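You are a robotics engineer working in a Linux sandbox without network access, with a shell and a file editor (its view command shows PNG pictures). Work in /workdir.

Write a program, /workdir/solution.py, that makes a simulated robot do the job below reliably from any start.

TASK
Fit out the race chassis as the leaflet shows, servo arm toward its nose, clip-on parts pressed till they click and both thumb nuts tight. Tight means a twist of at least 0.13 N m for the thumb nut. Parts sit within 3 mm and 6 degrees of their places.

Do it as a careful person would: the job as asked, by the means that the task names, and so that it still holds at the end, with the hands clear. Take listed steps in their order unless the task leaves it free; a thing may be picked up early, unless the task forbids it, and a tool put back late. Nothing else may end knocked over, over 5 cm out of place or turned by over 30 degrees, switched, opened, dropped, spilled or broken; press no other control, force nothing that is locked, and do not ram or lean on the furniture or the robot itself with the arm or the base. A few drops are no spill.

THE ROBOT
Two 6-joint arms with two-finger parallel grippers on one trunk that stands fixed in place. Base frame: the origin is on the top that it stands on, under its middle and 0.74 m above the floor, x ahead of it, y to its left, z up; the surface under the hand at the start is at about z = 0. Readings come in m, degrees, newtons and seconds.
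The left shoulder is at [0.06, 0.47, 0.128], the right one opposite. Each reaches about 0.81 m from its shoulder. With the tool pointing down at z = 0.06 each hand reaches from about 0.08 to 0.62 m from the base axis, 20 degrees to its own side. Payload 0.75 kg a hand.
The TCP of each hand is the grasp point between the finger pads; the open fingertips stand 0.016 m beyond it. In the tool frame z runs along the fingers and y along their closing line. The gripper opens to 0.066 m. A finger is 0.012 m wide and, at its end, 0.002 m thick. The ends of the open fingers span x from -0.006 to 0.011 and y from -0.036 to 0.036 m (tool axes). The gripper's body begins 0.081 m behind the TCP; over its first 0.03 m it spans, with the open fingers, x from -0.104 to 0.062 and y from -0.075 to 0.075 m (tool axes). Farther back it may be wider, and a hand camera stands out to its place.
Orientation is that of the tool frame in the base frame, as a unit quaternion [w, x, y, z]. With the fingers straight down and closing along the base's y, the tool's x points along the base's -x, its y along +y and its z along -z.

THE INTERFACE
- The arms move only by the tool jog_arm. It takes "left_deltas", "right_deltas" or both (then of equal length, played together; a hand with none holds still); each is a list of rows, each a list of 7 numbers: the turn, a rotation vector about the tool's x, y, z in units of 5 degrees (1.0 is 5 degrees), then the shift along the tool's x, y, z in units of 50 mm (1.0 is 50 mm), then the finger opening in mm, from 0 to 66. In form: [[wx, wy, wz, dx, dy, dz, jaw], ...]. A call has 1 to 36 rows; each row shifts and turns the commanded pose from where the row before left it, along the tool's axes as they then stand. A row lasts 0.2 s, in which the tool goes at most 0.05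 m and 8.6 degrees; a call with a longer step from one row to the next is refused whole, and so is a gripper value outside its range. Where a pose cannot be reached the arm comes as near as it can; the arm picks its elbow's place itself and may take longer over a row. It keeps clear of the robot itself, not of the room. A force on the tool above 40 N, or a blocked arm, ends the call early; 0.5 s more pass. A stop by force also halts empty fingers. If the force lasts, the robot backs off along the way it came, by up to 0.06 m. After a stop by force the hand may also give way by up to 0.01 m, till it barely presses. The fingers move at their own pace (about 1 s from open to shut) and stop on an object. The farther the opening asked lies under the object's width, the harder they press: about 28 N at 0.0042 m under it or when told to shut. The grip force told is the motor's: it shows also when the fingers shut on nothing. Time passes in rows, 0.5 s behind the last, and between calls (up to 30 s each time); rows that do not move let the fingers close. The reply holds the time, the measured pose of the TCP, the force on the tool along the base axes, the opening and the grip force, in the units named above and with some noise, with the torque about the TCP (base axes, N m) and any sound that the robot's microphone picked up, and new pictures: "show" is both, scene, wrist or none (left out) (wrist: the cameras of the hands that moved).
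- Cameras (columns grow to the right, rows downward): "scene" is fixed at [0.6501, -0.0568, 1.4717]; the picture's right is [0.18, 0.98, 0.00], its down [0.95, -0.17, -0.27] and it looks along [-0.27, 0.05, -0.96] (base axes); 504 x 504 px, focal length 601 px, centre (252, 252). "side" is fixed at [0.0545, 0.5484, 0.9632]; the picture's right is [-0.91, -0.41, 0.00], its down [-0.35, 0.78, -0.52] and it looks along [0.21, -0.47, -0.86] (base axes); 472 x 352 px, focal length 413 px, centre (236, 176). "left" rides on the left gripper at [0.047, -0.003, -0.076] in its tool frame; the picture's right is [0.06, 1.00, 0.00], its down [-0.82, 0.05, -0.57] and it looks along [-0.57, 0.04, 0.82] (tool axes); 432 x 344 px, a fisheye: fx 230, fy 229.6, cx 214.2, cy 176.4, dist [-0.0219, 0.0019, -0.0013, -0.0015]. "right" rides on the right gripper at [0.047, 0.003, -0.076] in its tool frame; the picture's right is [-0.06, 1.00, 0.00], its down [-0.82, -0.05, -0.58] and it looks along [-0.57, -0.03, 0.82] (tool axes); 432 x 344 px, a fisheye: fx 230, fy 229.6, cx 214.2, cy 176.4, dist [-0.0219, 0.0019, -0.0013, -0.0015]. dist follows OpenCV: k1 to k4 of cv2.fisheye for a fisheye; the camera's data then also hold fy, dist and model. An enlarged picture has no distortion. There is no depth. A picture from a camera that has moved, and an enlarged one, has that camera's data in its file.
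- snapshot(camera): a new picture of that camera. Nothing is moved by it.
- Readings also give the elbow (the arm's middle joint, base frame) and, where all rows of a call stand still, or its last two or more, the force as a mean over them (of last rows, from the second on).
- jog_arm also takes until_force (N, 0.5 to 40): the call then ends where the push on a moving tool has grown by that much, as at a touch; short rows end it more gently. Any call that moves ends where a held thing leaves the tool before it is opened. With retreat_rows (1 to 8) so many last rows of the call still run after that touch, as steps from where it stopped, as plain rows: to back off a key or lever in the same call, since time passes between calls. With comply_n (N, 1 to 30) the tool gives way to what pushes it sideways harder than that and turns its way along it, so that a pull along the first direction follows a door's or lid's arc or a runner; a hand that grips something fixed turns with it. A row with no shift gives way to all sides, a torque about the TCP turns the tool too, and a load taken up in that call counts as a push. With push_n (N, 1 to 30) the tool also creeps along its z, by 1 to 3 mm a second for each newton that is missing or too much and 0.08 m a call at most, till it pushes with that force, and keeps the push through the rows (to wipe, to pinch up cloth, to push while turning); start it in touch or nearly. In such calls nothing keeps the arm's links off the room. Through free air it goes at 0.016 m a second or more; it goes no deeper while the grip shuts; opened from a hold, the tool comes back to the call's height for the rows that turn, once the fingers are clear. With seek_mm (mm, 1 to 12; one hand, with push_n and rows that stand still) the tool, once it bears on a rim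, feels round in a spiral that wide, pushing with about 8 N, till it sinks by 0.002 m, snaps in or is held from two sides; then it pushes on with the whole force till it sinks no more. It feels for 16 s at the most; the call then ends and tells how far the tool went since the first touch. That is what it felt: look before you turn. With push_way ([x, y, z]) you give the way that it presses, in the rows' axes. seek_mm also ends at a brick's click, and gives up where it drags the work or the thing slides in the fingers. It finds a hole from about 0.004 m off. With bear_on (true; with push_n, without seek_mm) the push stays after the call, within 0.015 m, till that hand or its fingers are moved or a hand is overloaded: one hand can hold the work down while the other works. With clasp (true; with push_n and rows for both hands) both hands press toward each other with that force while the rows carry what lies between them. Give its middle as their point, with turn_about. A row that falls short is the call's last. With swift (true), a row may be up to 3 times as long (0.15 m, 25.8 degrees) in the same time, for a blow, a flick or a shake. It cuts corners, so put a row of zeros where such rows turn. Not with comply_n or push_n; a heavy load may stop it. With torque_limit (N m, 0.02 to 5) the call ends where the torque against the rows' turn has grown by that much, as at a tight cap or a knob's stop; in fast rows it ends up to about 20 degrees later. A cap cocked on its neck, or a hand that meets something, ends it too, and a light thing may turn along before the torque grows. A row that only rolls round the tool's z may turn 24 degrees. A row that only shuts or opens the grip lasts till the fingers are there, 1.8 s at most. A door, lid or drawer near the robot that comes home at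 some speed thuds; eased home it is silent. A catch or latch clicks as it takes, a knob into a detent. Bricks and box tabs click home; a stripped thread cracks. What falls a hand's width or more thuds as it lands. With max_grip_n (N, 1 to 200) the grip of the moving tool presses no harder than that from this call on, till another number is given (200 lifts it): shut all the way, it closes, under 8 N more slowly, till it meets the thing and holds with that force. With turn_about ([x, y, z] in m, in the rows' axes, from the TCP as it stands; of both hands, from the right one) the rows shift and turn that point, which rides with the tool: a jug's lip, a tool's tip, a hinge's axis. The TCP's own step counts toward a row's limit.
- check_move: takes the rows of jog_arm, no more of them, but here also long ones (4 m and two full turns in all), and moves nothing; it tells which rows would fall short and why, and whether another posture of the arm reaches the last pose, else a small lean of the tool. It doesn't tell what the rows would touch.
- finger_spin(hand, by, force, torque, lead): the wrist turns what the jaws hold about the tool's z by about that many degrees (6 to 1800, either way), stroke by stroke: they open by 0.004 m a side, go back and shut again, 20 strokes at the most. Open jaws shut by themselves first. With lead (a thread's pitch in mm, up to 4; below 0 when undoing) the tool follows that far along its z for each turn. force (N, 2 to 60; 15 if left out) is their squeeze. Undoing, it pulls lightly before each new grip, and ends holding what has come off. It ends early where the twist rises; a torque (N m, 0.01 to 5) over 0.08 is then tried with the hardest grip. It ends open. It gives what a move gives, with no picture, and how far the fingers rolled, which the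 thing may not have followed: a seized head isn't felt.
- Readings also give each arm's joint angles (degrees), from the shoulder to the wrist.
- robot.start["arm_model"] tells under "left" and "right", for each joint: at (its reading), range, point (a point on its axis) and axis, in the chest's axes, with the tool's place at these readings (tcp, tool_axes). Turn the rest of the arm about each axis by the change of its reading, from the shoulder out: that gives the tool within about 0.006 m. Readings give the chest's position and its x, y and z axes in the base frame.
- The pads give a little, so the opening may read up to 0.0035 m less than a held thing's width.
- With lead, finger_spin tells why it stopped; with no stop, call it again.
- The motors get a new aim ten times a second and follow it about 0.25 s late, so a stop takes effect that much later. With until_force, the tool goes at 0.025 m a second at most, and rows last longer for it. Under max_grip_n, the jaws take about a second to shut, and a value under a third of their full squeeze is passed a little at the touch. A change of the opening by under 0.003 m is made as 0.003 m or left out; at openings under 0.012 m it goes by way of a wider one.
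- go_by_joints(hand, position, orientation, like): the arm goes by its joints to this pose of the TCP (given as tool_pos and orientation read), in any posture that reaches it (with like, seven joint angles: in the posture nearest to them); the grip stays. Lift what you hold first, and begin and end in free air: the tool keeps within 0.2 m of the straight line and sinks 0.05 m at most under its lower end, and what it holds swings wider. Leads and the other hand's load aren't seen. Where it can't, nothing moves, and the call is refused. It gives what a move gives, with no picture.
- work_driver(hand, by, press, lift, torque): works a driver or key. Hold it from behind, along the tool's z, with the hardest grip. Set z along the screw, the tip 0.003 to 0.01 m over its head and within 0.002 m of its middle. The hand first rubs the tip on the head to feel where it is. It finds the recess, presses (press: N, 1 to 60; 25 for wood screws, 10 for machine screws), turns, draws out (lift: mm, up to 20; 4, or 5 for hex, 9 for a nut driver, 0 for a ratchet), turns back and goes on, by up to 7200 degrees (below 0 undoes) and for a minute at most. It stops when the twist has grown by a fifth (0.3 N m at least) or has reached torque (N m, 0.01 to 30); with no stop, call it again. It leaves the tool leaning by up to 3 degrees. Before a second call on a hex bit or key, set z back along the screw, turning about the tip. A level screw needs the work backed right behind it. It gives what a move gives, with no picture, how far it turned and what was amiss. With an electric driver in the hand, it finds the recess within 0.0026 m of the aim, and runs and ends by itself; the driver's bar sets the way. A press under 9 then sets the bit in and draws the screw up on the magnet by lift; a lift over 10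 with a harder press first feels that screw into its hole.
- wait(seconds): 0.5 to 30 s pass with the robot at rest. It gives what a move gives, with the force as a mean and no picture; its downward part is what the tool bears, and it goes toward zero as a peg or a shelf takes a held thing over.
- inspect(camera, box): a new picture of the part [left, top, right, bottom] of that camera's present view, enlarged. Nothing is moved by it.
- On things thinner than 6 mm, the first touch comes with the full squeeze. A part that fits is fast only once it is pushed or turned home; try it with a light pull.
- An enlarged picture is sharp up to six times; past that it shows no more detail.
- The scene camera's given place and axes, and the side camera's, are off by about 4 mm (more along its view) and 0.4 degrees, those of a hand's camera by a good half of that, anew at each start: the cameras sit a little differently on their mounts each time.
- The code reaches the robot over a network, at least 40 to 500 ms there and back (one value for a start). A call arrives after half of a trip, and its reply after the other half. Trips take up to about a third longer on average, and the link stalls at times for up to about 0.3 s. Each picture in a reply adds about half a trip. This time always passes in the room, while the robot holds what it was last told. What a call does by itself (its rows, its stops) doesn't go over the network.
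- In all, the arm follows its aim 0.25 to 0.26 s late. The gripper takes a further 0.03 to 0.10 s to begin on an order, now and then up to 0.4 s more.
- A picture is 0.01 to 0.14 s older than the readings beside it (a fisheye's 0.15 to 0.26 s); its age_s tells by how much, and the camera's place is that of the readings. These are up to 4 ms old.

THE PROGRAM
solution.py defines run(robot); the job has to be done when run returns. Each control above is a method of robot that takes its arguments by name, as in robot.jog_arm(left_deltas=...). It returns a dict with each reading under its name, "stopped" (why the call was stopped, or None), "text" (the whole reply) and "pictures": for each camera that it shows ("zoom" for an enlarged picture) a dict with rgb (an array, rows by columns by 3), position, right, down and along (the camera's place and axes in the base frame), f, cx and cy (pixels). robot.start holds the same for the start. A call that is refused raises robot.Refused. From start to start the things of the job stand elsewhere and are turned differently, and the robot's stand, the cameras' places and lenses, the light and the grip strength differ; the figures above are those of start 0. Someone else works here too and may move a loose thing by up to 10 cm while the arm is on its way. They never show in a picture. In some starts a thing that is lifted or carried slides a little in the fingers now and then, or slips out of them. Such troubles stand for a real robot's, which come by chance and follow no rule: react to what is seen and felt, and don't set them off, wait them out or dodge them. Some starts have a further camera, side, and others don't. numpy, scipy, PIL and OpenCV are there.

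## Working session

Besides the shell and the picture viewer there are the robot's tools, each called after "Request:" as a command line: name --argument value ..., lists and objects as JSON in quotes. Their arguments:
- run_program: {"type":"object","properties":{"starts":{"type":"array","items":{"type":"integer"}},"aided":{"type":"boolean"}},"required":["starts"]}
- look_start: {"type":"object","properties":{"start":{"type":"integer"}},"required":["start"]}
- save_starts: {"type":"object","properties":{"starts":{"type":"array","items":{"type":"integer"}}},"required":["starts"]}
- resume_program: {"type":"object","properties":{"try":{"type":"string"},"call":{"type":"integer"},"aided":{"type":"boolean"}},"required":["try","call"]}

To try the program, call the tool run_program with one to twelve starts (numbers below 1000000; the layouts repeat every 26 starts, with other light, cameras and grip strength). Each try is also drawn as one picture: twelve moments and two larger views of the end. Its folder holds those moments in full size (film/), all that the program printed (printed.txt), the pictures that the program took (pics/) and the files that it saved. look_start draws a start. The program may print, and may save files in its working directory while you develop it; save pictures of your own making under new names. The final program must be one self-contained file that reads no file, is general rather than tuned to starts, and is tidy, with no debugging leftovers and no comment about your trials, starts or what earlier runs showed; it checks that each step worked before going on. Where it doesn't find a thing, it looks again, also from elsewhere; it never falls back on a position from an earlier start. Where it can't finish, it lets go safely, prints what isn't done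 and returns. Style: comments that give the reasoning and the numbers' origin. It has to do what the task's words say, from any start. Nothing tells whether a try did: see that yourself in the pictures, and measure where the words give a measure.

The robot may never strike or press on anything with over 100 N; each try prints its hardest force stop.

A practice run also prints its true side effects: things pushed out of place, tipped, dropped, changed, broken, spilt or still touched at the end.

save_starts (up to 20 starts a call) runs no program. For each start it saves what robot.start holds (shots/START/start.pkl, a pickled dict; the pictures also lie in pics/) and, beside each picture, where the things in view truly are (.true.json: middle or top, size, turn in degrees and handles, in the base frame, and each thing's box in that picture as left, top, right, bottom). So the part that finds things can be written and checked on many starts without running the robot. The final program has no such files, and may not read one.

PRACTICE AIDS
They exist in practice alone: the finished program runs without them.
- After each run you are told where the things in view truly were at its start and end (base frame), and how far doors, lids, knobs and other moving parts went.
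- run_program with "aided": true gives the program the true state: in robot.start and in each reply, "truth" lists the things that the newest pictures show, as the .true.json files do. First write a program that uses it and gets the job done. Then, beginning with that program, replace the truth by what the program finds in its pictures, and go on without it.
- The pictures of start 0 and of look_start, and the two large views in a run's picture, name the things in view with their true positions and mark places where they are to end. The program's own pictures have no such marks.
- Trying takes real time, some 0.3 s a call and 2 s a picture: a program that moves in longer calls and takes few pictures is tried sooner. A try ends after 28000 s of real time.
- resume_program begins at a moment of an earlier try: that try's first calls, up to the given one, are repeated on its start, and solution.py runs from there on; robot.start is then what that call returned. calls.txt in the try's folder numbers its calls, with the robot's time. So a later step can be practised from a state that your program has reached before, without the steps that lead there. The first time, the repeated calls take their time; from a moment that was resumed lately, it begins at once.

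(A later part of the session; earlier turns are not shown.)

Request:
run_program --starts '[2,3]'

```text
start 2: the program ran to its end; ended at 114 s after 108 calls; force stops 0; side effects: none; picture: runs/013_start2/film.png
truly, at the start (base frame, m): steering servo middle [0.231, 0.255, 0.028], turned -95.0 degrees; radio receiver middle [0.231, 0.213, 0.012], turned -167.0 degrees; speed controller middle [0.383, 0.245, 0.017], turned 162.0 degrees; brushless motor middle [0.212, -0.372, 0.024], turned -89.0 degrees; race battery middle [0.246, -0.269, 0.019], turned -92.0 degrees; battery brace middle [0.352, -0.402, 0.014], turned -163.0 degrees; buggy wing middle [0.387, -0.287, 0.02], turned -89.0 degrees; servo arm middle [0.486, 0.255, 0.006], turned -90.0 degrees; receiver cover middle [0.299, 0.384, 0.015], turned -129.0 degrees; cooling fan middle [0.366, 0.322, 0.012], turned -95.0 degrees; heat sink middle [0.413, -0.413, 0.019], turned -107.0 degrees; thumb nut middle [0.418, 0.315, 0.013], turned 12.0 degrees; thumb nut middle [0.327, 0.247, 0.013], turned 90.0 degrees; wing clamp middle [0.468, 0.334, 0.013], turned -148.0 degrees; race chassis middle [0.325, -0.015, 0.052], turned -90.0 degrees; set-up jig middle [0.325, -0.004, 0.007], turned -90.0 degrees
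truly, at the end (base frame, m): steering servo middle [0.231, 0.255, 0.028], turned -95.0 degrees; radio receiver middle [0.231, 0.213, 0.012], turned -167.0 degrees; speed controller middle [0.383, 0.245, 0.017], turned 162.0 degrees; brushless motor middle [0.212, -0.372, 0.024], turned -89.0 degrees; race battery middle [0.246, -0.269, 0.019], turned -92.0 degrees; battery brace middle [0.352, -0.402, 0.014], turned -163.0 degrees; buggy wing middle [0.387, -0.287, 0.02], turned -89.0 degrees; servo arm middle [0.486, 0.255, 0.006], turned -90.0 degrees; receiver cover middle [0.299, 0.384, 0.015], turned -129.0 degrees; cooling fan middle [0.366, 0.322, 0.012], turned -95.0 degrees; heat sink middle [0.413, -0.413, 0.019], turned -107.0 degrees; thumb nut middle [0.418, 0.315, 0.013], turned 12.0 degrees; thumb nut middle [0.327, 0.247, 0.013], turned 90.0 degrees; wing clamp middle [0.468, 0.334, 0.013], turned -148.0 degrees; race chassis middle [0.325, -0.015, 0.052], turned -90.0 degrees; set-up jig middle [0.325, -0.004, 0.007], turned -90.0 degrees
clock: 1.9
left_tool_pos: [0.2671, 0.1132, 0.2968]
left_orientation: [-0.003, 0.001, 1.0, 0.005]
left_contact_force: [0.8, 1.1, -1.0]
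left_ft_torque: [-0.17, -0.02, 0.07]
left_gripper_width: 0.0659
le [-0.37 -1.31  0.18 -0.06 -0.23 -0.29]
[-0.19 -1.26 -0.03 -0.02 -0.07 -0.16]
clock: 5.2
left_tool_pos: [0.3022, 0.3981, 0.2442]
left_orientation: [-0.012, 0.002, 1.0, 0.003]
left_contact_force: [9.2, -2.6, 4.9]
left_ft_torque: [0.04, 0.21, 0.02]
left_gripper_width: 0.0659
left [-0.23 -1.42  0.09 -0.06 -0.16 -0.03]
[-0.16 -1.35 -0.06 -0.03 -0.13  0.05]
-27.0 centre [-0.01 -0.52 -0.4  -0.03  0.01 -0.02] half [0.13 0.74 0.4  0.09 0.2  0.21] sd [0.12 0.09 0.1  0.12 0.1  0.12]
15.0 centre [ 0.02 -1.31 -0.28 -0.   -0.   -0.06] half [0.16 1.12 0.35 0.12 0.18 0.11] sd [0.04 0.07 0.09 0.09 0.12 0.07]
36.0 centre [ 0.02 -1.54 -0.42 -0.   -0.03 -0.05] half [ 0.15  1.28 -0.02  0.16  0.18  0.11] sd [0.04 0.21 0.2  0.07 0.23 0.08]
43.0 centre [-0.02 -1.54 -0.25  0.06 -0.05  0.  ] half [0.13 1.1  0.1  0.15 0.14 0.05] sd [0.03 0.12 0.34 0.07 0.27 0.09]

start 3: the program ran to its end; ended at 106 s after 108 calls; force stops 0; side effects: none; picture: runs/013_start3/film.png
truly, at the start (base frame, m): steering servo middle [0.273, 0.127, 0.028], turned -48.0 degrees; radio receiver middle [0.272, 0.25, 0.014], turned -136.0 degrees; speed controller middle [0.468, 0.161, 0.017], turned -176.0 degrees; brushless motor middle [0.236, -0.491, 0.022], turned -83.0 degrees; race battery middle [0.303, -0.388, 0.019], turned -90.0 degrees; battery brace middle [0.496, -0.51, 0.014], turned 145.0 degrees; buggy wing middle [0.461, -0.388, 0.02], turned -90.0 degrees; servo arm middle [0.329, 0.135, 0.013], turned -131.0 degrees; receiver cover middle [0.341, 0.287, 0.015], turned -149.0 degrees; cooling fan middle [0.388, 0.219, 0.012], turned -65.0 degrees; heat sink middle [0.41, -0.517, 0.019], turned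 -112.0 degrees; thumb nut middle [0.5, 0.11, 0.009], turned -61.0 degrees; thumb nut middle [0.531, 0.161, 0.008], turned -132.0 degrees; wing clamp middle [0.51, 0.248, 0.013], turned 0.0 degrees; race chassis middle [0.375, -0.115, 0.052], turned -90.0 degrees; set-up jig middle [0.375, -0.104, 0.007], turned -90.0 degrees
truly, at the end (base frame, m): steering servo middle [0.273, 0.127, 0.028], turned -48.0 degrees; radio receiver middle [0.272, 0.25, 0.014], turned -136.0 degrees; speed controller middle [0.468, 0.161, 0.017], turned -176.0 degrees; brushless motor middle [0.236, -0.491, 0.022], turned -83.0 degrees; race battery middle [0.303, -0.388, 0.019], turned -90.0 degrees; battery brace middle [0.496, -0.51, 0.014], turned 145.0 degrees; buggy wing middle [0.461, -0.388, 0.02], turned -90.0 degrees; servo arm middle [0.329, 0.135, 0.013], turned -131.0 degrees; receiver cover middle [0.341, 0.287, 0.015], turned -149.0 degrees; cooling fan middle [0.388, 0.219, 0.012], turned -65.0 degrees; heat sink middle [0.41, -0.517, 0.019], turned -112.0 degrees; thumb nut middle [0.5, 0.11, 0.009], turned -61.0 degrees; thumb nut middle [0.531, 0.161, 0.008], turned -132.0 degrees; wing clamp middle [0.51, 0.248, 0.013], turned 0.0 degrees; race chassis middle [0.375, -0.115, 0.052], turned -90.0 degrees; set-up jig middle [0.375, -0.104, 0.007], turned -90.0 degrees
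clock: 1.5
left_tool_pos: [0.2887, 0.0345, 0.2513]
left_orientation: [-0.003, 0.001, 1.0, 0.007]
left_contact_force: [5.3, -7.9, 6.0]
left_ft_torque: [0.2, 0.05, 0.02]
left_gripper_width: 0.066
left_g [-0.22 -1.41  0.25 -0.07 -0.25 -0.09]
[ 0.01 -1.3   0.   -0.1  -0.15  0.02]
clock: 5.0
left_tool_pos: [0.3024, 0.3979, 0.245]
left_orientation: [-0.012, 0.0, 1.0, 0.004]
left_contact_force: [7.8, -3.9, 5.0]
left_ft_torque: [0.02, 0.21, 0.04]
left_gripper_width: 0.066
left_gri [-0.35 -1.48  0.29  0.06 -0.32 -0.33]
[-0.3  -1.39  0.13  0.04 -0.29 -0.37]
-27.0 centre [-0.09 -0.66 -0.29  0.02 -0.04 -0.16] half [0.15 0.79 0.42 0.19 0.15 0.06] sd [0.11 0.06 0.13 0.12 0.13 0.14]
15.0 centre [-0.01 -1.34 -0.25 -0.05 -0.06  0.02] half [0.16 1.13 0.34 0.18 0.21 0.04] sd [0.03 0.08 0.09 0.08 0.13 0.1 ]
36.0 centre [ 0.08 -1.67 -0.24 -0.04 -0.06  0.07] half [ 0.18  1.54 -0.17  0.19  0.34  0.05] sd [0.05 0.13 0.27 0.07 0.17 0.09]
43.0 centre [ 0.01 -1.41 -0.78  0.01  0.16 -0.01] half [0.1  1.21 0.24 0.25 0.04 0.06] sd [0.04 0.25 0.31 0.04 0.27 0.1 ]
```

```bash
cd /workdir; ls; wc -l src/*.py
```

```text
armfit.py
base0.py
build.py
ch0.pkl
ch1.pkl
ch2.pkl
dev.py
fit_chassis.py
fit_parts.py
parts0.pkl
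pics
rec.py
runs
shots
showlog.py
solution.py
src
start0
t1.py
t10.py
t2.py
t3.py
t4.py
t5.py
t6.py
t7.py
t8.py
t9.py
tools.py
wing.pkl
x1.py
   70 src/a_geometry.py
  151 src/b_shapes.py
  178 src/c_models.py
  160 src/d_vision.py
  165 src/e_arm.py
  724 total
```

```bash
cd /workdir; cat src/a_geometry.py src/b_shapes.py
```

```text
import itertools
import math

import cv2
import numpy as np
from scipy.spatial.transform import Rotation

# ----------------------------------------------------------------------------
# Poses: 4 x 4 matrices. Lengths are in mm and angles in degrees throughout.
# ----------------------------------------------------------------------------

X, Y, Z = np.eye(3)


def unit(v):
    v = np.asarray(v, float)
    return v / np.maximum(np.linalg.norm(v, axis=-1, keepdims=True), 1e-12)


def pose(rotation=None, place=(0, 0, 0)):
    T = np.eye(4)
    if rotation is not None:
        T[:3, :3] = rotation
    T[:3, 3] = place
    return T


def shift(x=0.0, y=0.0, z=0.0):
    return pose(place=(x, y, z))


def turn(vector):
    """The pose that turns about this vector by its length."""
    return pose(cv2.Rodrigues(np.radians(np.asarray(vector, float)))[0])


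def turn_of(T):
    return Rotation.from_matrix(T[:3, :3]).as_rotvec(degrees=True)


def inv(T):
    return pose(T[:3, :3].T, -T[:3, :3].T @ T[:3, 3])


def apply(T, points):
    return np.asarray(points, float) @ T[:3, :3].T + T[:3, 3]


def nudge(T, step, about):
    """T, turned by step[:3] about a point and shifted by step[3:], both in outer axes."""
    return shift(*(about + step[3:])) @ turn(step[:3]) @ shift(*-about) @ T


def gap(T, T0, point=(0, 0, 0)):
    """The step that takes T0 to T, about a point that is given in their own frame."""
    return np.r_[turn_of(T @ inv(T0)), apply(T, point) - apply(T0, point)]


def angle(a, b):
    return math.degrees(math.acos(np.clip(unit(a) @ unit(b), -1, 1)))


def wrap(degrees, period=360):
    return (degrees + period / 2) % period - period / 2


def length(v):
    return float(np.linalg.norm(v))


# ----------------------------------------------------------------------------
# Shapes: convex solids and flat marks, with points sampled along their edges.
# ----------------------------------------------------------------------------

def rect(x, y, corner=0.0, at=(0, 0)):
    """Outline of a rectangle, x by y, with rounded corners."""
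    steps = (0, 22.5, 45, 67.5, 90) if corner else (45,)
    return np.array([[at[0] + sx * (x / 2 - corner) + corner * math.cos(math.radians(90 * k + a)),
                      at[1] + sy * (y / 2 - corner) + corner * math.sin(math.radians(90 * k + a))]
                     for k, (sx, sy) in enumerate([(1, 1), (-1, 1), (-1, -1), (1, -1)])
                     for a in steps])


def disc(diameter, at=(0, 0), sides=24):
    a = (np.arange(sides) + 0.5) * 2 * np.pi / sides
    return np.c_[np.cos(a), np.sin(a)] * diameter / (1 + math.cos(np.pi / sides)) + at


def ring(outline, level, axis=2):
    """An outline laid across an axis: (x, y) across z, (y, z) across x, (x, z) across y."""
    return np.insert(np.asarray(outline, float), axis, level, axis=1)


class Solid:
    """The convex body between two rings of corners, grown by a rounding radius."""

    def __init__(self, low, high, colour, rounding=0.0, edges='ends sides'):
        self.colour, self.rounding, self.creased = colour, rounding, 'outline' not in edges
        self.corners = np.r_[low, high]
        middle = self.corners.mean(0)
        low2, high2 = np.roll(low, -1, 0), np.roll(high, -1, 0)
        self.faces = [low, high] + list(np.stack([low, low2, high2, high], 1))
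        normals = unit([np.cross(f - f[0], np.roll(f, -1, 0) - f[0]).sum(0) for f in self.faces])
        anchors = np.array([f.mean(0) for f in self.faces])
        normals *= np.sign(((anchors - middle) * normals).sum(1))[:, None]
        self.planes = np.c_[normals, (normals * anchors).sum(1) + rounding]
        self.edges = []
        for k, side in enumerate(normals[2:]):
            if 'ends' in edges or 'low' in edges:
                self.edges.append((low[k], low2[k], side, normals[0]))
            if 'ends' in edges or 'high' in edges:
                self.edges.append((high[k], high2[k], side, normals[1]))
            if 'sides' in edges:
                self.edges.append((low[k], high[k], side, normals[2:][k - 1]))


class Mark:
    """A flat patch on a face: a label, a stripe, the mouth of a hole."""

    def __init__(self, corners, normal, colour):
        self.colour, self.rounding, self.planes, self.creased = colour, 0.0, None, True
        self.corners = corners
        self.faces, self.normal = [corners], np.asarray(normal, float)
        self.edges = [(a, b, self.normal, self.normal)
                      for a, b in zip(corners, np.roll(corners, -1, 0))]


def prism(outline, low, high, colour, axis=2, edges='ends sides'):
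    return Solid(ring(outline, low, axis), ring(outline, high, axis), colour, edges=edges)


def rod(diameter, low, high, colour, at=(0, 0), axis=2, edges='ends sides', tip=None):
    """A cylinder, or a cone if the diameter of its tip is given."""
    sides = 32 if diameter > 25 else 24 if diameter > 9 else 16
    return Solid(ring(disc(diameter, at, sides), low, axis),
                 ring(disc(tip or diameter, at, sides), high, axis), colour, edges=edges)


def box(x, y, low, high, colour, at=(0, 0), rounding=0.0, edges='ends sides'):
    outline = rect(x - 2 * rounding, y - 2 * rounding, at=at)
    return Solid(ring(outline, low + rounding), ring(outline, high - rounding), colour,
                 rounding, edges)


def mark(outline, level, colour, axis=2, facing=1):
    return Mark(ring(outline, level, axis), np.eye(3)[axis] * facing, colour)


class Shape:
    """A rigid set of solids and marks."""

    def __init__(self, pieces, spacing=1.5):
        self.pieces = pieces
        self.solids = [p for p in pieces if p.planes is not None]
        self.planes = np.concatenate([s.planes for s in self.solids])
        self.first_plane = np.cumsum([0] + [len(s.planes) for s in self.solids[:-1]])
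        # For lines of sight, a rounded solid counts as the largest sharp one that fits in it.
        self.cores = self.planes.astype(np.float32)
        self.cores[:, 3] -= np.concatenate([[0.43 * s.rounding] * len(s.planes) for s in self.solids])
        self.corners = np.concatenate([s.corners + s.rounding * np.sign(s.corners - s.corners.mean(0))
                                       for s in self.solids])
        self.middle = (self.corners.min(0) + self.corners.max(0)) / 2
        self.radius = np.linalg.norm(self.corners - self.middle, axis=1).max()
        rows = []
        for index, piece in enumerate(pieces):
            centre = piece.corners.mean(0)
            for a, b, n1, n2 in piece.edges:
                count = self.samples_on(a, b, spacing)
                along = unit(b - a)
                out = (a + b) / 2 - centre if piece.planes is None else n1 + n2
                out = unit(out - along * (out @ along))
                share = min(1.0, length(b - a) / spacing)
                for t in (np.arange(count) + 0.5) / count:
                    rows.append(np.r_[a + t * (b - a), along, n1, n2, out,
                                      piece.rounding, share, index])
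        rows = np.array(rows).reshape(-1, 18)
        self.point, self.along, self.n1, self.n2, self.out = np.split(rows[:, :15], 5, axis=1)
        self.rounding, self.share, self.piece = rows[:, 15], rows[:, 16], rows[:, 17].astype(int)
        self.is_mark = np.array([p.planes is None for p in pieces])[self.piece]
        self.colour = np.array([p.colour for p in pieces])[self.piece]
        # Facets that meet at under 25 degrees stand for a round face, which has no crease.
        self.sharp = self.is_mark | ((self.n1 * self.n2).sum(1) < math.cos(math.radians(25)))
        self.sharp &= np.array([p.creased for p in pieces])[self.piece]

    @staticmethod
    def samples_on(a, b, spacing):
        return max(1, round(length(b - a) / spacing))

    def spans(self, eye, points, grow=0.0):
        """Where the rays from eye (0) to points (1) enter and leave each solid."""
        planes = self.cores
        rate = (points - eye).astype(np.float32) @ planes[:, :3].T
        rate[np.abs(rate) < 1e-9] = 1e-9
        t = (planes[:, 3] + np.float32(grow) - planes[:, :3] @ eye.astype(np.float32)) / rate
        return (np.maximum.reduceat(np.where(rate < 0, t, 0), self.first_plane, axis=1),
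                np.minimum.reduceat(np.where(rate > 0, t, 9), self.first_plane, axis=1))

    def hides(self, eye, points, grow=-0.15):
        enter, leave = self.spans(eye, points, grow)
        return ((enter < leave) & (enter < 1)).any(1)

    def distance(self, points):
        """Distance of points from the shape; a little short of the truth off its edges."""
        over = points @ self.planes[:, :3].T - self.planes[:, 3]
        return np.maximum.reduceat(over, self.first_plane, axis=1).min(1)

    def edge_points(self, eye, which):
        """The chosen samples as seen from eye: place, outward way, is outline, faces the eye."""
        sight = unit(eye - self.point[which])
        out, along = self.out[which], self.along[which]
        c1, c2 = (self.n1[which] * sight).sum(1), (self.n2[which] * sight).sum(1)
        outline = (c1 > 0) != (c2 > 0)
        across = unit(np.cross(along, sight))
        across *= np.where((across * out).sum(1) < 0, -1, 1)[:, None]
        # The outline of a rounded edge lies where the line of sight grazes it.
        place = self.point[which] + self.rounding[which, None] * np.where(outline[:, None], across, out)
        # A crease next to a face that is seen edge-on can't be told from the outline.
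        crease = self.sharp[which] & (np.minimum(c1, c2) > 0.12)
        return place, across, outline, outline | crease
```

```bash
cd /workdir; cat src/c_models.py src/d_vision.py
```

```text
# ----------------------------------------------------------------------------
# The kit. All sizes were measured in enlarged hand-camera pictures, to about 0.2 mm.
# The chassis frame has its origin on the plate, in the middle of the battery's pocket, with
# y toward the nose and z up. Each part is drawn in these axes as it sits in the leaflet.
# ----------------------------------------------------------------------------

OUTLINE = 'ends sides outline'

# The way the colour (red, green, blue) changes on leaving a face of each kind.
LEAVING = {
    'any': (0, 0, 0), 'metal': (0, 0, 0), 'dark': (1, 1, 1), 'white': (-1, -1, -1),
    'plate': (-1, 0, 0), 'red': (-1, 1, 0), 'green': (3, -4, 1), 'blue': (1, 0, -1),
    'yellow': (0, -1, 1), 'purple': (-1, 2, -1), 'orange': (-1, 0, 1), 'brass': (-1, 0, 1),
}


def pocket(x, y, height, at):
    """A frame of four walls, 3 thick, with a lead-in on the inner top edge."""
    walls = []
    for s in (1, -1):
        def section(middle, half):
            return [(middle + s * (half - inward), z) for inward, z in
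                    [(0, 0), (0, height), (1.35, height), (3, height - 1.1), (3, 0)]]
        walls.append(prism(section(at[1], y / 2), at[0] - x / 2, at[0] + x / 2, 'dark', 0, OUTLINE))
        walls.append(prism(section(at[0], x / 2), at[1] - y / 2 + 3, at[1] + y / 2 - 3, 'dark', 1,
                           'sides outline'))
    return walls


def chassis_pieces():
    half = [(23.5, -142), (47.3, -82.3), (67.85, -18.8), (67.85, 18.9), (53.9, 93.2), (19, 135)]
    pieces = [prism(half + [(-x, y) for x, y in half[::-1]], -2.5, 0, 'plate', edges='high')]
    pieces += pocket(103, 54, 8, (0, 0)) + pocket(31, 41, 6, (-29, 68))
    pieces += pocket(44, 47, 6, (29, 68)) + pocket(47, 27, 12, (0, 112))
    for s in (1, -1):
        stud, peg = (60 * s, 0), (16 * s, -175.8)
        cradle = [(6.8, 0), (12.4, 4.5), (17.3, 10.5), (22.3, 10.5), (22.3, 0)]
        pieces += [
            rod(10.7, 0, 24.6, 'any', stud),
            rod(4.85, 24.6, 38.95, 'any', stud, edges='sides'),
            rod(4.85, 38.95, 39.95, 'any', stud, edges='sides high', tip=2.8),
            rod(5.3, 58.6, 67.8, 'any', peg, edges='sides'),
            rod(5.3, 67.8, 70.1, 'any', peg, edges='sides high', tip=3.3),
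            prism([(-61.85 + s * y, z) for y, z in cradle], -15, 15, 'any', axis=0),
            prism([(s * x, z) for x, z in [(26.5, 0), (26.5, 3.6), (27.85, 11.6), (27.9, 0)]],
                  -77, -46.7, 'any', axis=1),
        ]
        # Wheels, shocks and wishbones only count as being in the way.
        pieces += [
            prism(disc(86, (152, 23), 12), 87 * s, 118 * s, 'any', 0, ''),
            prism(disc(92, (-133, 25), 12), 77 * s, 124 * s, 'any', 0, ''),
            box(66, 34, -4, 26, 'any', (53 * s, 155), edges=''),
            box(60, 34, -4, 28, 'any', (48 * s, -133), edges=''),
            Solid(ring(rect(18, 18, at=(55 * s, 167)), 5), ring(rect(16, 16, at=(29 * s, 167)), 66),
                  'any', edges=''),
            Solid(ring(rect(18, 18, at=(55 * s, -151)), 5), ring(rect(16, 16, at=(29 * s, -151)), 72),
                  'any', edges=''),
        ]
    return pieces + [
        box(47.8, 33.8, 55.6, 58.6, 'dark', (0, -180.7), 0.5),                  # the wing's plate
        box(35.7, 39.8, 0, 47.6, 'dark', (0, -119.8), 1.8),                     # gearbox
        box(33.5, 41.3, 0, 29.5, 'dark', (0, 154.8), 1.7),                      # bulkhead
        prism([(-11, 20), (11, 20), (38, 71), (-38, 71)], -143.8, -139.8, 'dark', 1),
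        prism([(-10, 20), (10, 20), (39, 62.4), (-39, 62.4)], 156.1, 160.1, 'dark', 1),
        rod(51.5, -38, -30.8, 'any', (-95.9, 27), axis=0),                      # spur gear
        box(78, 22, -3, 8, 'any', (0, 186), edges=''),                          # bumper
        box(264, 360, -26, -17, 'any', (0, 10), edges=''),                      # the jig
    ]


def controller_pieces():
    rim = [box(3, 37, 18.6, 21.4, 'metal', (17 * s, 0)) for s in (1, -1)]
    rim += [box(31, 3, 18.6, 21.4, 'metal', (0, 17 * s)) for s in (1, -1)]
    stripes = [mark(rect(28.2, 1.26, at=(0, 3.02 * k)), 18.6, 'dark') for k in range(-4, 5)]
    return [box(37, 40, 0, 7.7, 'dark', rounding=0.3),
            box(37, 40, 7.7, 18.6, 'metal', rounding=0.3)] + rim + stripes


def receiver_pieces():
    sockets = [mark(rect(3.3, 3.35, at=(5 * k, -14)), 16, 'any') for k in (-1.5, -0.5, 0.5, 1.5)]
    return [box(24, 34, 0, 16, 'green', rounding=1.2, edges=OUTLINE)] + sockets


def servo_pieces():
    return [box(40, 20, 0, 36.5, 'dark', rounding=1),
            box(40.2, 20.2, 10.2, 25.4, 'purple', edges='ends'),
            box(54.2, 18, 26.5, 28.8, 'dark', rounding=0.5),
            rod(15, 36.5, 39.2, 'any', (10, 0)),
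            rod(5.9, 39.2, 42.8, 'brass', (10, 0), edges='sides low'),
            rod(5.9, 42.8, 44, 'brass', (10, 0), edges='sides high', tip=4.5),
            mark(rect(18.2, 17.2, at=(-9.1, 0)), 36.5, 'purple')]


def fan_pieces():
    screws = [mark(disc(2.2, (12 * a, 12 * b), 8), 10.9, 'any') for a in (1, -1) for b in (1, -1)]
    return [prism(rect(30, 30, 2), 0, 10.9, 'dark'), mark(disc(27.45), 10.9, 'dark'),
            mark(disc(10), 10.8, 'white')] + screws


def cover_pieces():
    return [box(37.7, 47.7, 0, 20.6, 'blue', rounding=1)]


def servo_arm_pieces():
    lever = [(5.9, 0), (3.1, 22), (1.6, 23.9), (-1.6, 23.9), (-3.1, 22), (-5.9, 0)]
    return [rod(16, 0, 12, 'red', edges='sides low'), rod(16, 12, 12.9, 'red', tip=14),
            prism(lever, 7.1, 10.9, 'red'), mark(disc(2.7, (0, 19.5), 8), 10.9, 'any'),
            mark(disc(4.8, sides=12), 13.2, 'metal')]


def motor_pieces():
    def band(low, high, colour, diameter=36, edges='ends sides'):
        return rod(diameter, low, high, colour, (0, 18), 0, edges)
    rings = [band(x - 0.5, x + 0.5, 'any', 36.1, 'ends') for x in (-15.2, -12.1, 12.1, 15.2)]
    return [band(-26.1, -19.9, 'metal'), band(-19.9, 19.5, 'dark', edges='sides'),
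            band(19.5, 26.3, 'orange'), band(-38.3, -30.9, 'brass', 13.6)] + rings


def heat_sink_pieces():
    pieces = []
    for k in range(-4, 5):
        y = k * 41.9 / 8
        if abs(k) == 4:
            pieces.append(box(28, 2.1, 0, 32, 'purple', (0, y)))
        else:
            pieces.append(box(28, 2.1, math.sqrt(20.5 ** 2 - y * y), 32, 'purple', (0, y), edges='high'))
    for a, b in itertools.pairwise(np.radians(np.linspace(18, 162, 9))):
        arch = [(r * math.cos(t), r * math.sin(t)) for r, t in [(19.4, a), (19.4, b), (22.3, b), (22.3, a)]]
        pieces.append(prism(arch, -14, 14, 'purple', 0, 'ends outline'))
    return pieces


def battery_pieces():
    terminals = [mark(disc(5, (43.2, 15.7 * s), 12), 24.8, 'any') for s in (1, -1)]
    return [box(96, 47, 0, 24.8, 'red', rounding=1.7, edges=OUTLINE),
            mark(rect(76.4, 39, at=(-0.4, 0)), 24.8, 'white')] + terminals


def brace_pieces():
    holes = [mark(disc(6.4, (60 * s, 0), 12), 3.4, 'any') for s in (1, -1)]
    return [prism(rect(140, 18, 4.7), 0, 3.4, 'dark', edges=OUTLINE),
            box(43.2, 13.5, 2.4, 15.2, 'dark', rounding=1, edges='high sides')] + holes


def nut_pieces():
    return [rod(18.6, 0, 12, 'green'), mark(disc(5.4, sides=16), 12, 'dark')]


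def wing_pieces():
    front, rear = 13.6, -40.6
    side = [(front, 0), (front, 12.9), (-8.7, 26.9), (rear, 26.7), (rear, 11.3), (-26.5, 0)]
    walls = [([(front, 0), (front, 2.2), (-26.5, 2.2), (-26.5, 0)], 'outline sides'),
             ([(front, 0), (front, 12), (front - 2.6, 12), (front - 2.6, 0)], 'sides'),
             ([(-26.5, 0), (-26.5, 2.2), (rear, 13.5), (rear, 11.3)], 'outline sides'),
             ([(rear, 11.3), (rear, 25), (rear + 2.6, 25), (rear + 2.6, 11.3)], 'sides')]
    pieces = [prism(section, -74, 74, 'yellow', 0, edges) for section, edges in walls]
    for s in (1, -1):
        pieces += [prism(side, 74 * s, 77 * s, 'yellow', 0), prism(side, 43 * s, 46 * s, 'yellow', 0),
                   mark(disc(6.4, (16 * s, 0), 12), 2.2, 'any')]
    return pieces


def clamp_pieces():
    return [prism(rect(52, 16, 3), 0, 14, 'blue')]


def finger_pieces(jaw):
    """The fingers in the tool frame: wedges that lean in toward their thin tips at z = 16."""
    pieces = []
    for s in (1, -1):
        def section(z, back, front, inner, outer):
            near, far = s * (jaw / 2 + inner), s * (jaw / 2 + outer)
            return ring([(back, near), (front, near), (front, far), (back, far)], z)
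        tip, waist = section(16, -5.5, 4.5, 0, 1.2), section(-20, -19, 11.5, 3.5, 17.3)
        knuckle, root = section(-38, -31, 27, 5, 26), section(-81, -28, 22, 5, 28)
        pieces += [Solid(tip, waist, 'dark', edges='low sides outline'),
                   Solid(waist, knuckle, 'dark', edges=''), Solid(knuckle, root, 'dark', edges='')]
    return pieces
# ----------------------------------------------------------------------------
# Fitting shapes to pictures
# ----------------------------------------------------------------------------

class Picture:
    """An enlarged picture, and the pose of its camera in some working frame."""

    def __init__(self, data, frame):
        self.rgb, self.f, self.frame = data['rgb'], data['f'], frame
        self.centre = np.array([data['cx'], data['cy']]) - 0.5
        self.size = self.rgb.shape[1::-1]
        self._slopes = {}

    def project(self, points):
        local = apply(inv(self.frame), points)
        return local[..., :2] / np.maximum(local[..., 2:], 1.0) * self.f + self.centre

    def ray(self, pixel):
        pixel = np.asarray(pixel, float)
        local = np.concatenate([(pixel - self.centre) / self.f, np.ones_like(pixel[..., :1])], -1)
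        return unit(local) @ self.frame[:3, :3].T

    def holds(self, pixels, margin=3):
        return ((pixels >= margin) & (pixels < np.subtract(self.size, margin + 1))).all(-1)

    def slopes(self, blur):
        """Colour slopes to the right and downward, in grey levels for a whole step."""
        if blur not in self._slopes:
            smooth = cv2.GaussianBlur(self.rgb.astype(np.float32), (0, 0), blur)
            gain = math.hypot(blur, 0.8) * math.sqrt(2 * math.pi) / 8
            self._slopes[blur] = [cv2.Sobel(smooth, cv2.CV_32F, dx, 1 - dx, scale=gain)
                                  for dx in (1, 0)]
        return self._slopes[blur]


def sample(image, pixels):
    pixels = pixels.astype(np.float32)
    return cv2.remap(image, pixels[..., 0], pixels[..., 1], cv2.INTER_LINEAR)


def visible_edges(shape, T, picture, others=(), stride=1):
    """Indices of the edge samples that the picture should show; others: (shape, pose) in the way."""
    eye = apply(inv(T), picture.frame[:3, 3])
    which = np.arange(0, len(shape.point), stride)
    place, _, _, faces = shape.edge_points(eye, which)
    keep = faces & picture.holds(picture.project(apply(T, place)))
    which, place = which[keep], place[keep]
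    keep = ~shape.hides(eye, place + unit(eye - place) * 0.3)
    for other, at in others:
        to_other = inv(at) @ T
        keep[keep] = ~other.hides(apply(to_other, eye), apply(to_other, place[keep]), grow=0.6)
    return which[keep]


class Edges:
    """The edges that a picture shows within reach (pixels) of a shape's edge samples."""

    def __init__(self, shape, T, picture, which, reach):
        eye = picture.frame[:3, 3]
        place, across, self.outline, _ = shape.edge_points(apply(inv(T), eye), which)
        place, across = apply(T, place), across @ T[:3, :3].T
        self.pixel = picture.project(place)
        along = unit(picture.project(place + 0.1 * shape.along[which] @ T[:3, :3].T) - self.pixel)
        self.normal = along[:, ::-1] * (1, -1)
        outward = ((picture.project(place + 0.1 * across) - self.pixel) * self.normal).sum(1)
        self.normal *= np.where(outward < 0, -1, 1)[:, None]
        # Pixels across the edge for each degree of turn about the middle and each mm of shift.
        push = across * (np.abs(outward) / 0.1)[:, None]
        self.rates = np.c_[np.cross(place - apply(T, shape.middle), push) * math.radians(1), push]
        self.share = shape.share[which]

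        blur = 0.8 if reach < 7 else 1.4 if reach < 16 else 2.2
        step = blur / 0.8 * 0.75
        offsets = np.arange(-math.ceil(reach / step) - 1, math.ceil(reach / step) + 2) * step
        line = self.pixel[:, None] + offsets[:, None] * self.normal[:, None]
        right, down = (sample(s, line) for s in picture.slopes(blur))
        nx, ny = self.normal[:, 0, None, None], self.normal[:, 1, None, None]
        rise, skew = right * nx + down * ny, right * ny - down * nx
        # Steps that run more than 30 degrees off the edge's own way belong to something else.
        size = np.sqrt(np.maximum((rise ** 2).mean(2) - 3 * (skew ** 2).mean(2), 0))
        wanted = np.array([LEAVING[c] for c in shape.colour[which]])
        wanted *= (self.outline | shape.is_mark[which])[:, None]
        size *= np.where((rise * wanted[:, None]).sum(2) < 0, 0.25, 1)
        before, size, after = size[:, :-2], size[:, 1:-1], size[:, 2:]
        peak = (size > before) & (size >= after) & picture.holds(line[:, 1:-1], 2)
        bend = np.minimum(before + after - 2 * size, -1e-6)
        self.offset = offsets[1:-1] + np.clip((before - after) / (2 * bend), -1, 1) * step
        # Grain stays under 5 grey levels; from about 30 on a step is surely an edge.
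        self.strength = peak * size ** 2 / (size ** 2 + 18 ** 2) * (size > 4)
        self.strength *= np.sqrt(size / np.maximum(size.max(1, keepdims=True), 1))

    def match(self, moved, spread):
        """Each sample's likely offset and its weight, were the samples moved so far."""
        near = self.strength * np.exp(-0.5 * ((self.offset - moved[:, None]) / spread) ** 2)
        total = near.sum(1)
        return (near * self.offset).sum(1) / (total + 1e-9), self.share * total / (total + 0.1)


class Fit:
    def __init__(self, T, information, support, count):
        self.T, self.information, self.support, self.count = T, information, support, count


def fit(shape, T, pictures, reach, doubt, others=(), prior=None, stride=1, least=2.5):
    """Moves a shape from T onto the edges in the pictures.

    doubt: how far off (3 turns, 3 shifts) the prior pose may be; the prior is T if not given.
    """
    prior = T if prior is None else prior
    stiffness = np.diag(1 / np.square(doubt))
    information, support, count = np.zeros((6, 6)), 0.0, 0
    while True:
        sets = [Edges(shape, T, p, which, reach) for p in pictures
                for which in [visible_edges(shape, T, p, others, stride)] if len(which)]
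        if not sets:
            return Fit(T, np.zeros((6, 6)), 0.0, 0)
        away, step = gap(T, prior, shape.middle), np.zeros(6)
        for spread in np.geomspace(reach / 2, max(reach / 4.5, 0.7), 8):
            information, pull = np.zeros((6, 6)), np.zeros(6)
            for edges in sets:
                offset, weight = edges.match(edges.rates @ step, spread)
                # Neighbouring samples err alike, so each counts as if it were 3 spreads off.
                weighted = edges.rates.T * weight * stride / (3 * spread) ** 2
                information += weighted @ edges.rates
                pull += weighted @ offset
            step = np.linalg.solve(information + stiffness, pull - stiffness @ away)
        T = nudge(T, step, apply(T, shape.middle))
        if reach <= least:
            count = sum(e.share.sum() for e in sets)
            support = sum(e.match(e.rates @ step, 0.8)[1].sum() for e in sets) / count
            return Fit(T, information, support, count * stride)
        reach = max(least, reach * 0.6)


def slide(shape, T, picture, reach, others=(), stride=3):
    """The shift in pixels, up to reach, that lays a shape's edges best onto the picture's."""
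    which = visible_edges(shape, T, picture, others, stride)
    if not len(which):
        return np.zeros(2), 0.0
    edges = Edges(shape, T, picture, which, 1)
    steps = np.arange(-reach, reach + 1, 3.0)
    shifts = np.stack(np.meshgrid(steps, steps), -1).reshape(-1, 2)
    right, down = (sample(s, edges.pixel[:, None] + shifts) for s in picture.slopes(2.2))
    nx, ny = edges.normal[:, 0, None, None], edges.normal[:, 1, None, None]
    rise, skew = right * nx + down * ny, right * ny - down * nx
    size = np.maximum((rise ** 2).mean(2) - 3 * (skew ** 2).mean(2), 0)
    wanted = np.array([LEAVING[c] for c in shape.colour[which]])
    wanted *= (edges.outline | shape.is_mark[which])[:, None]
    size *= (rise * wanted[:, None]).sum(2) >= 0
    score = edges.share @ (size / (size + 30 ** 2)) / edges.share.sum()
    return shifts[score.argmax()], score.max()


def swing(T, picture, point, pixels):
    """T, swung about the camera so that a point of the working frame moves by so many pixels."""
    eye = picture.frame[:3, 3]
    a, b = unit(point - eye), picture.ray(picture.project(point) + pixels)
    return nudge(T, np.r_[unit(np.cross(a, b)) * angle(a, b), 0, 0, 0], eye)
```

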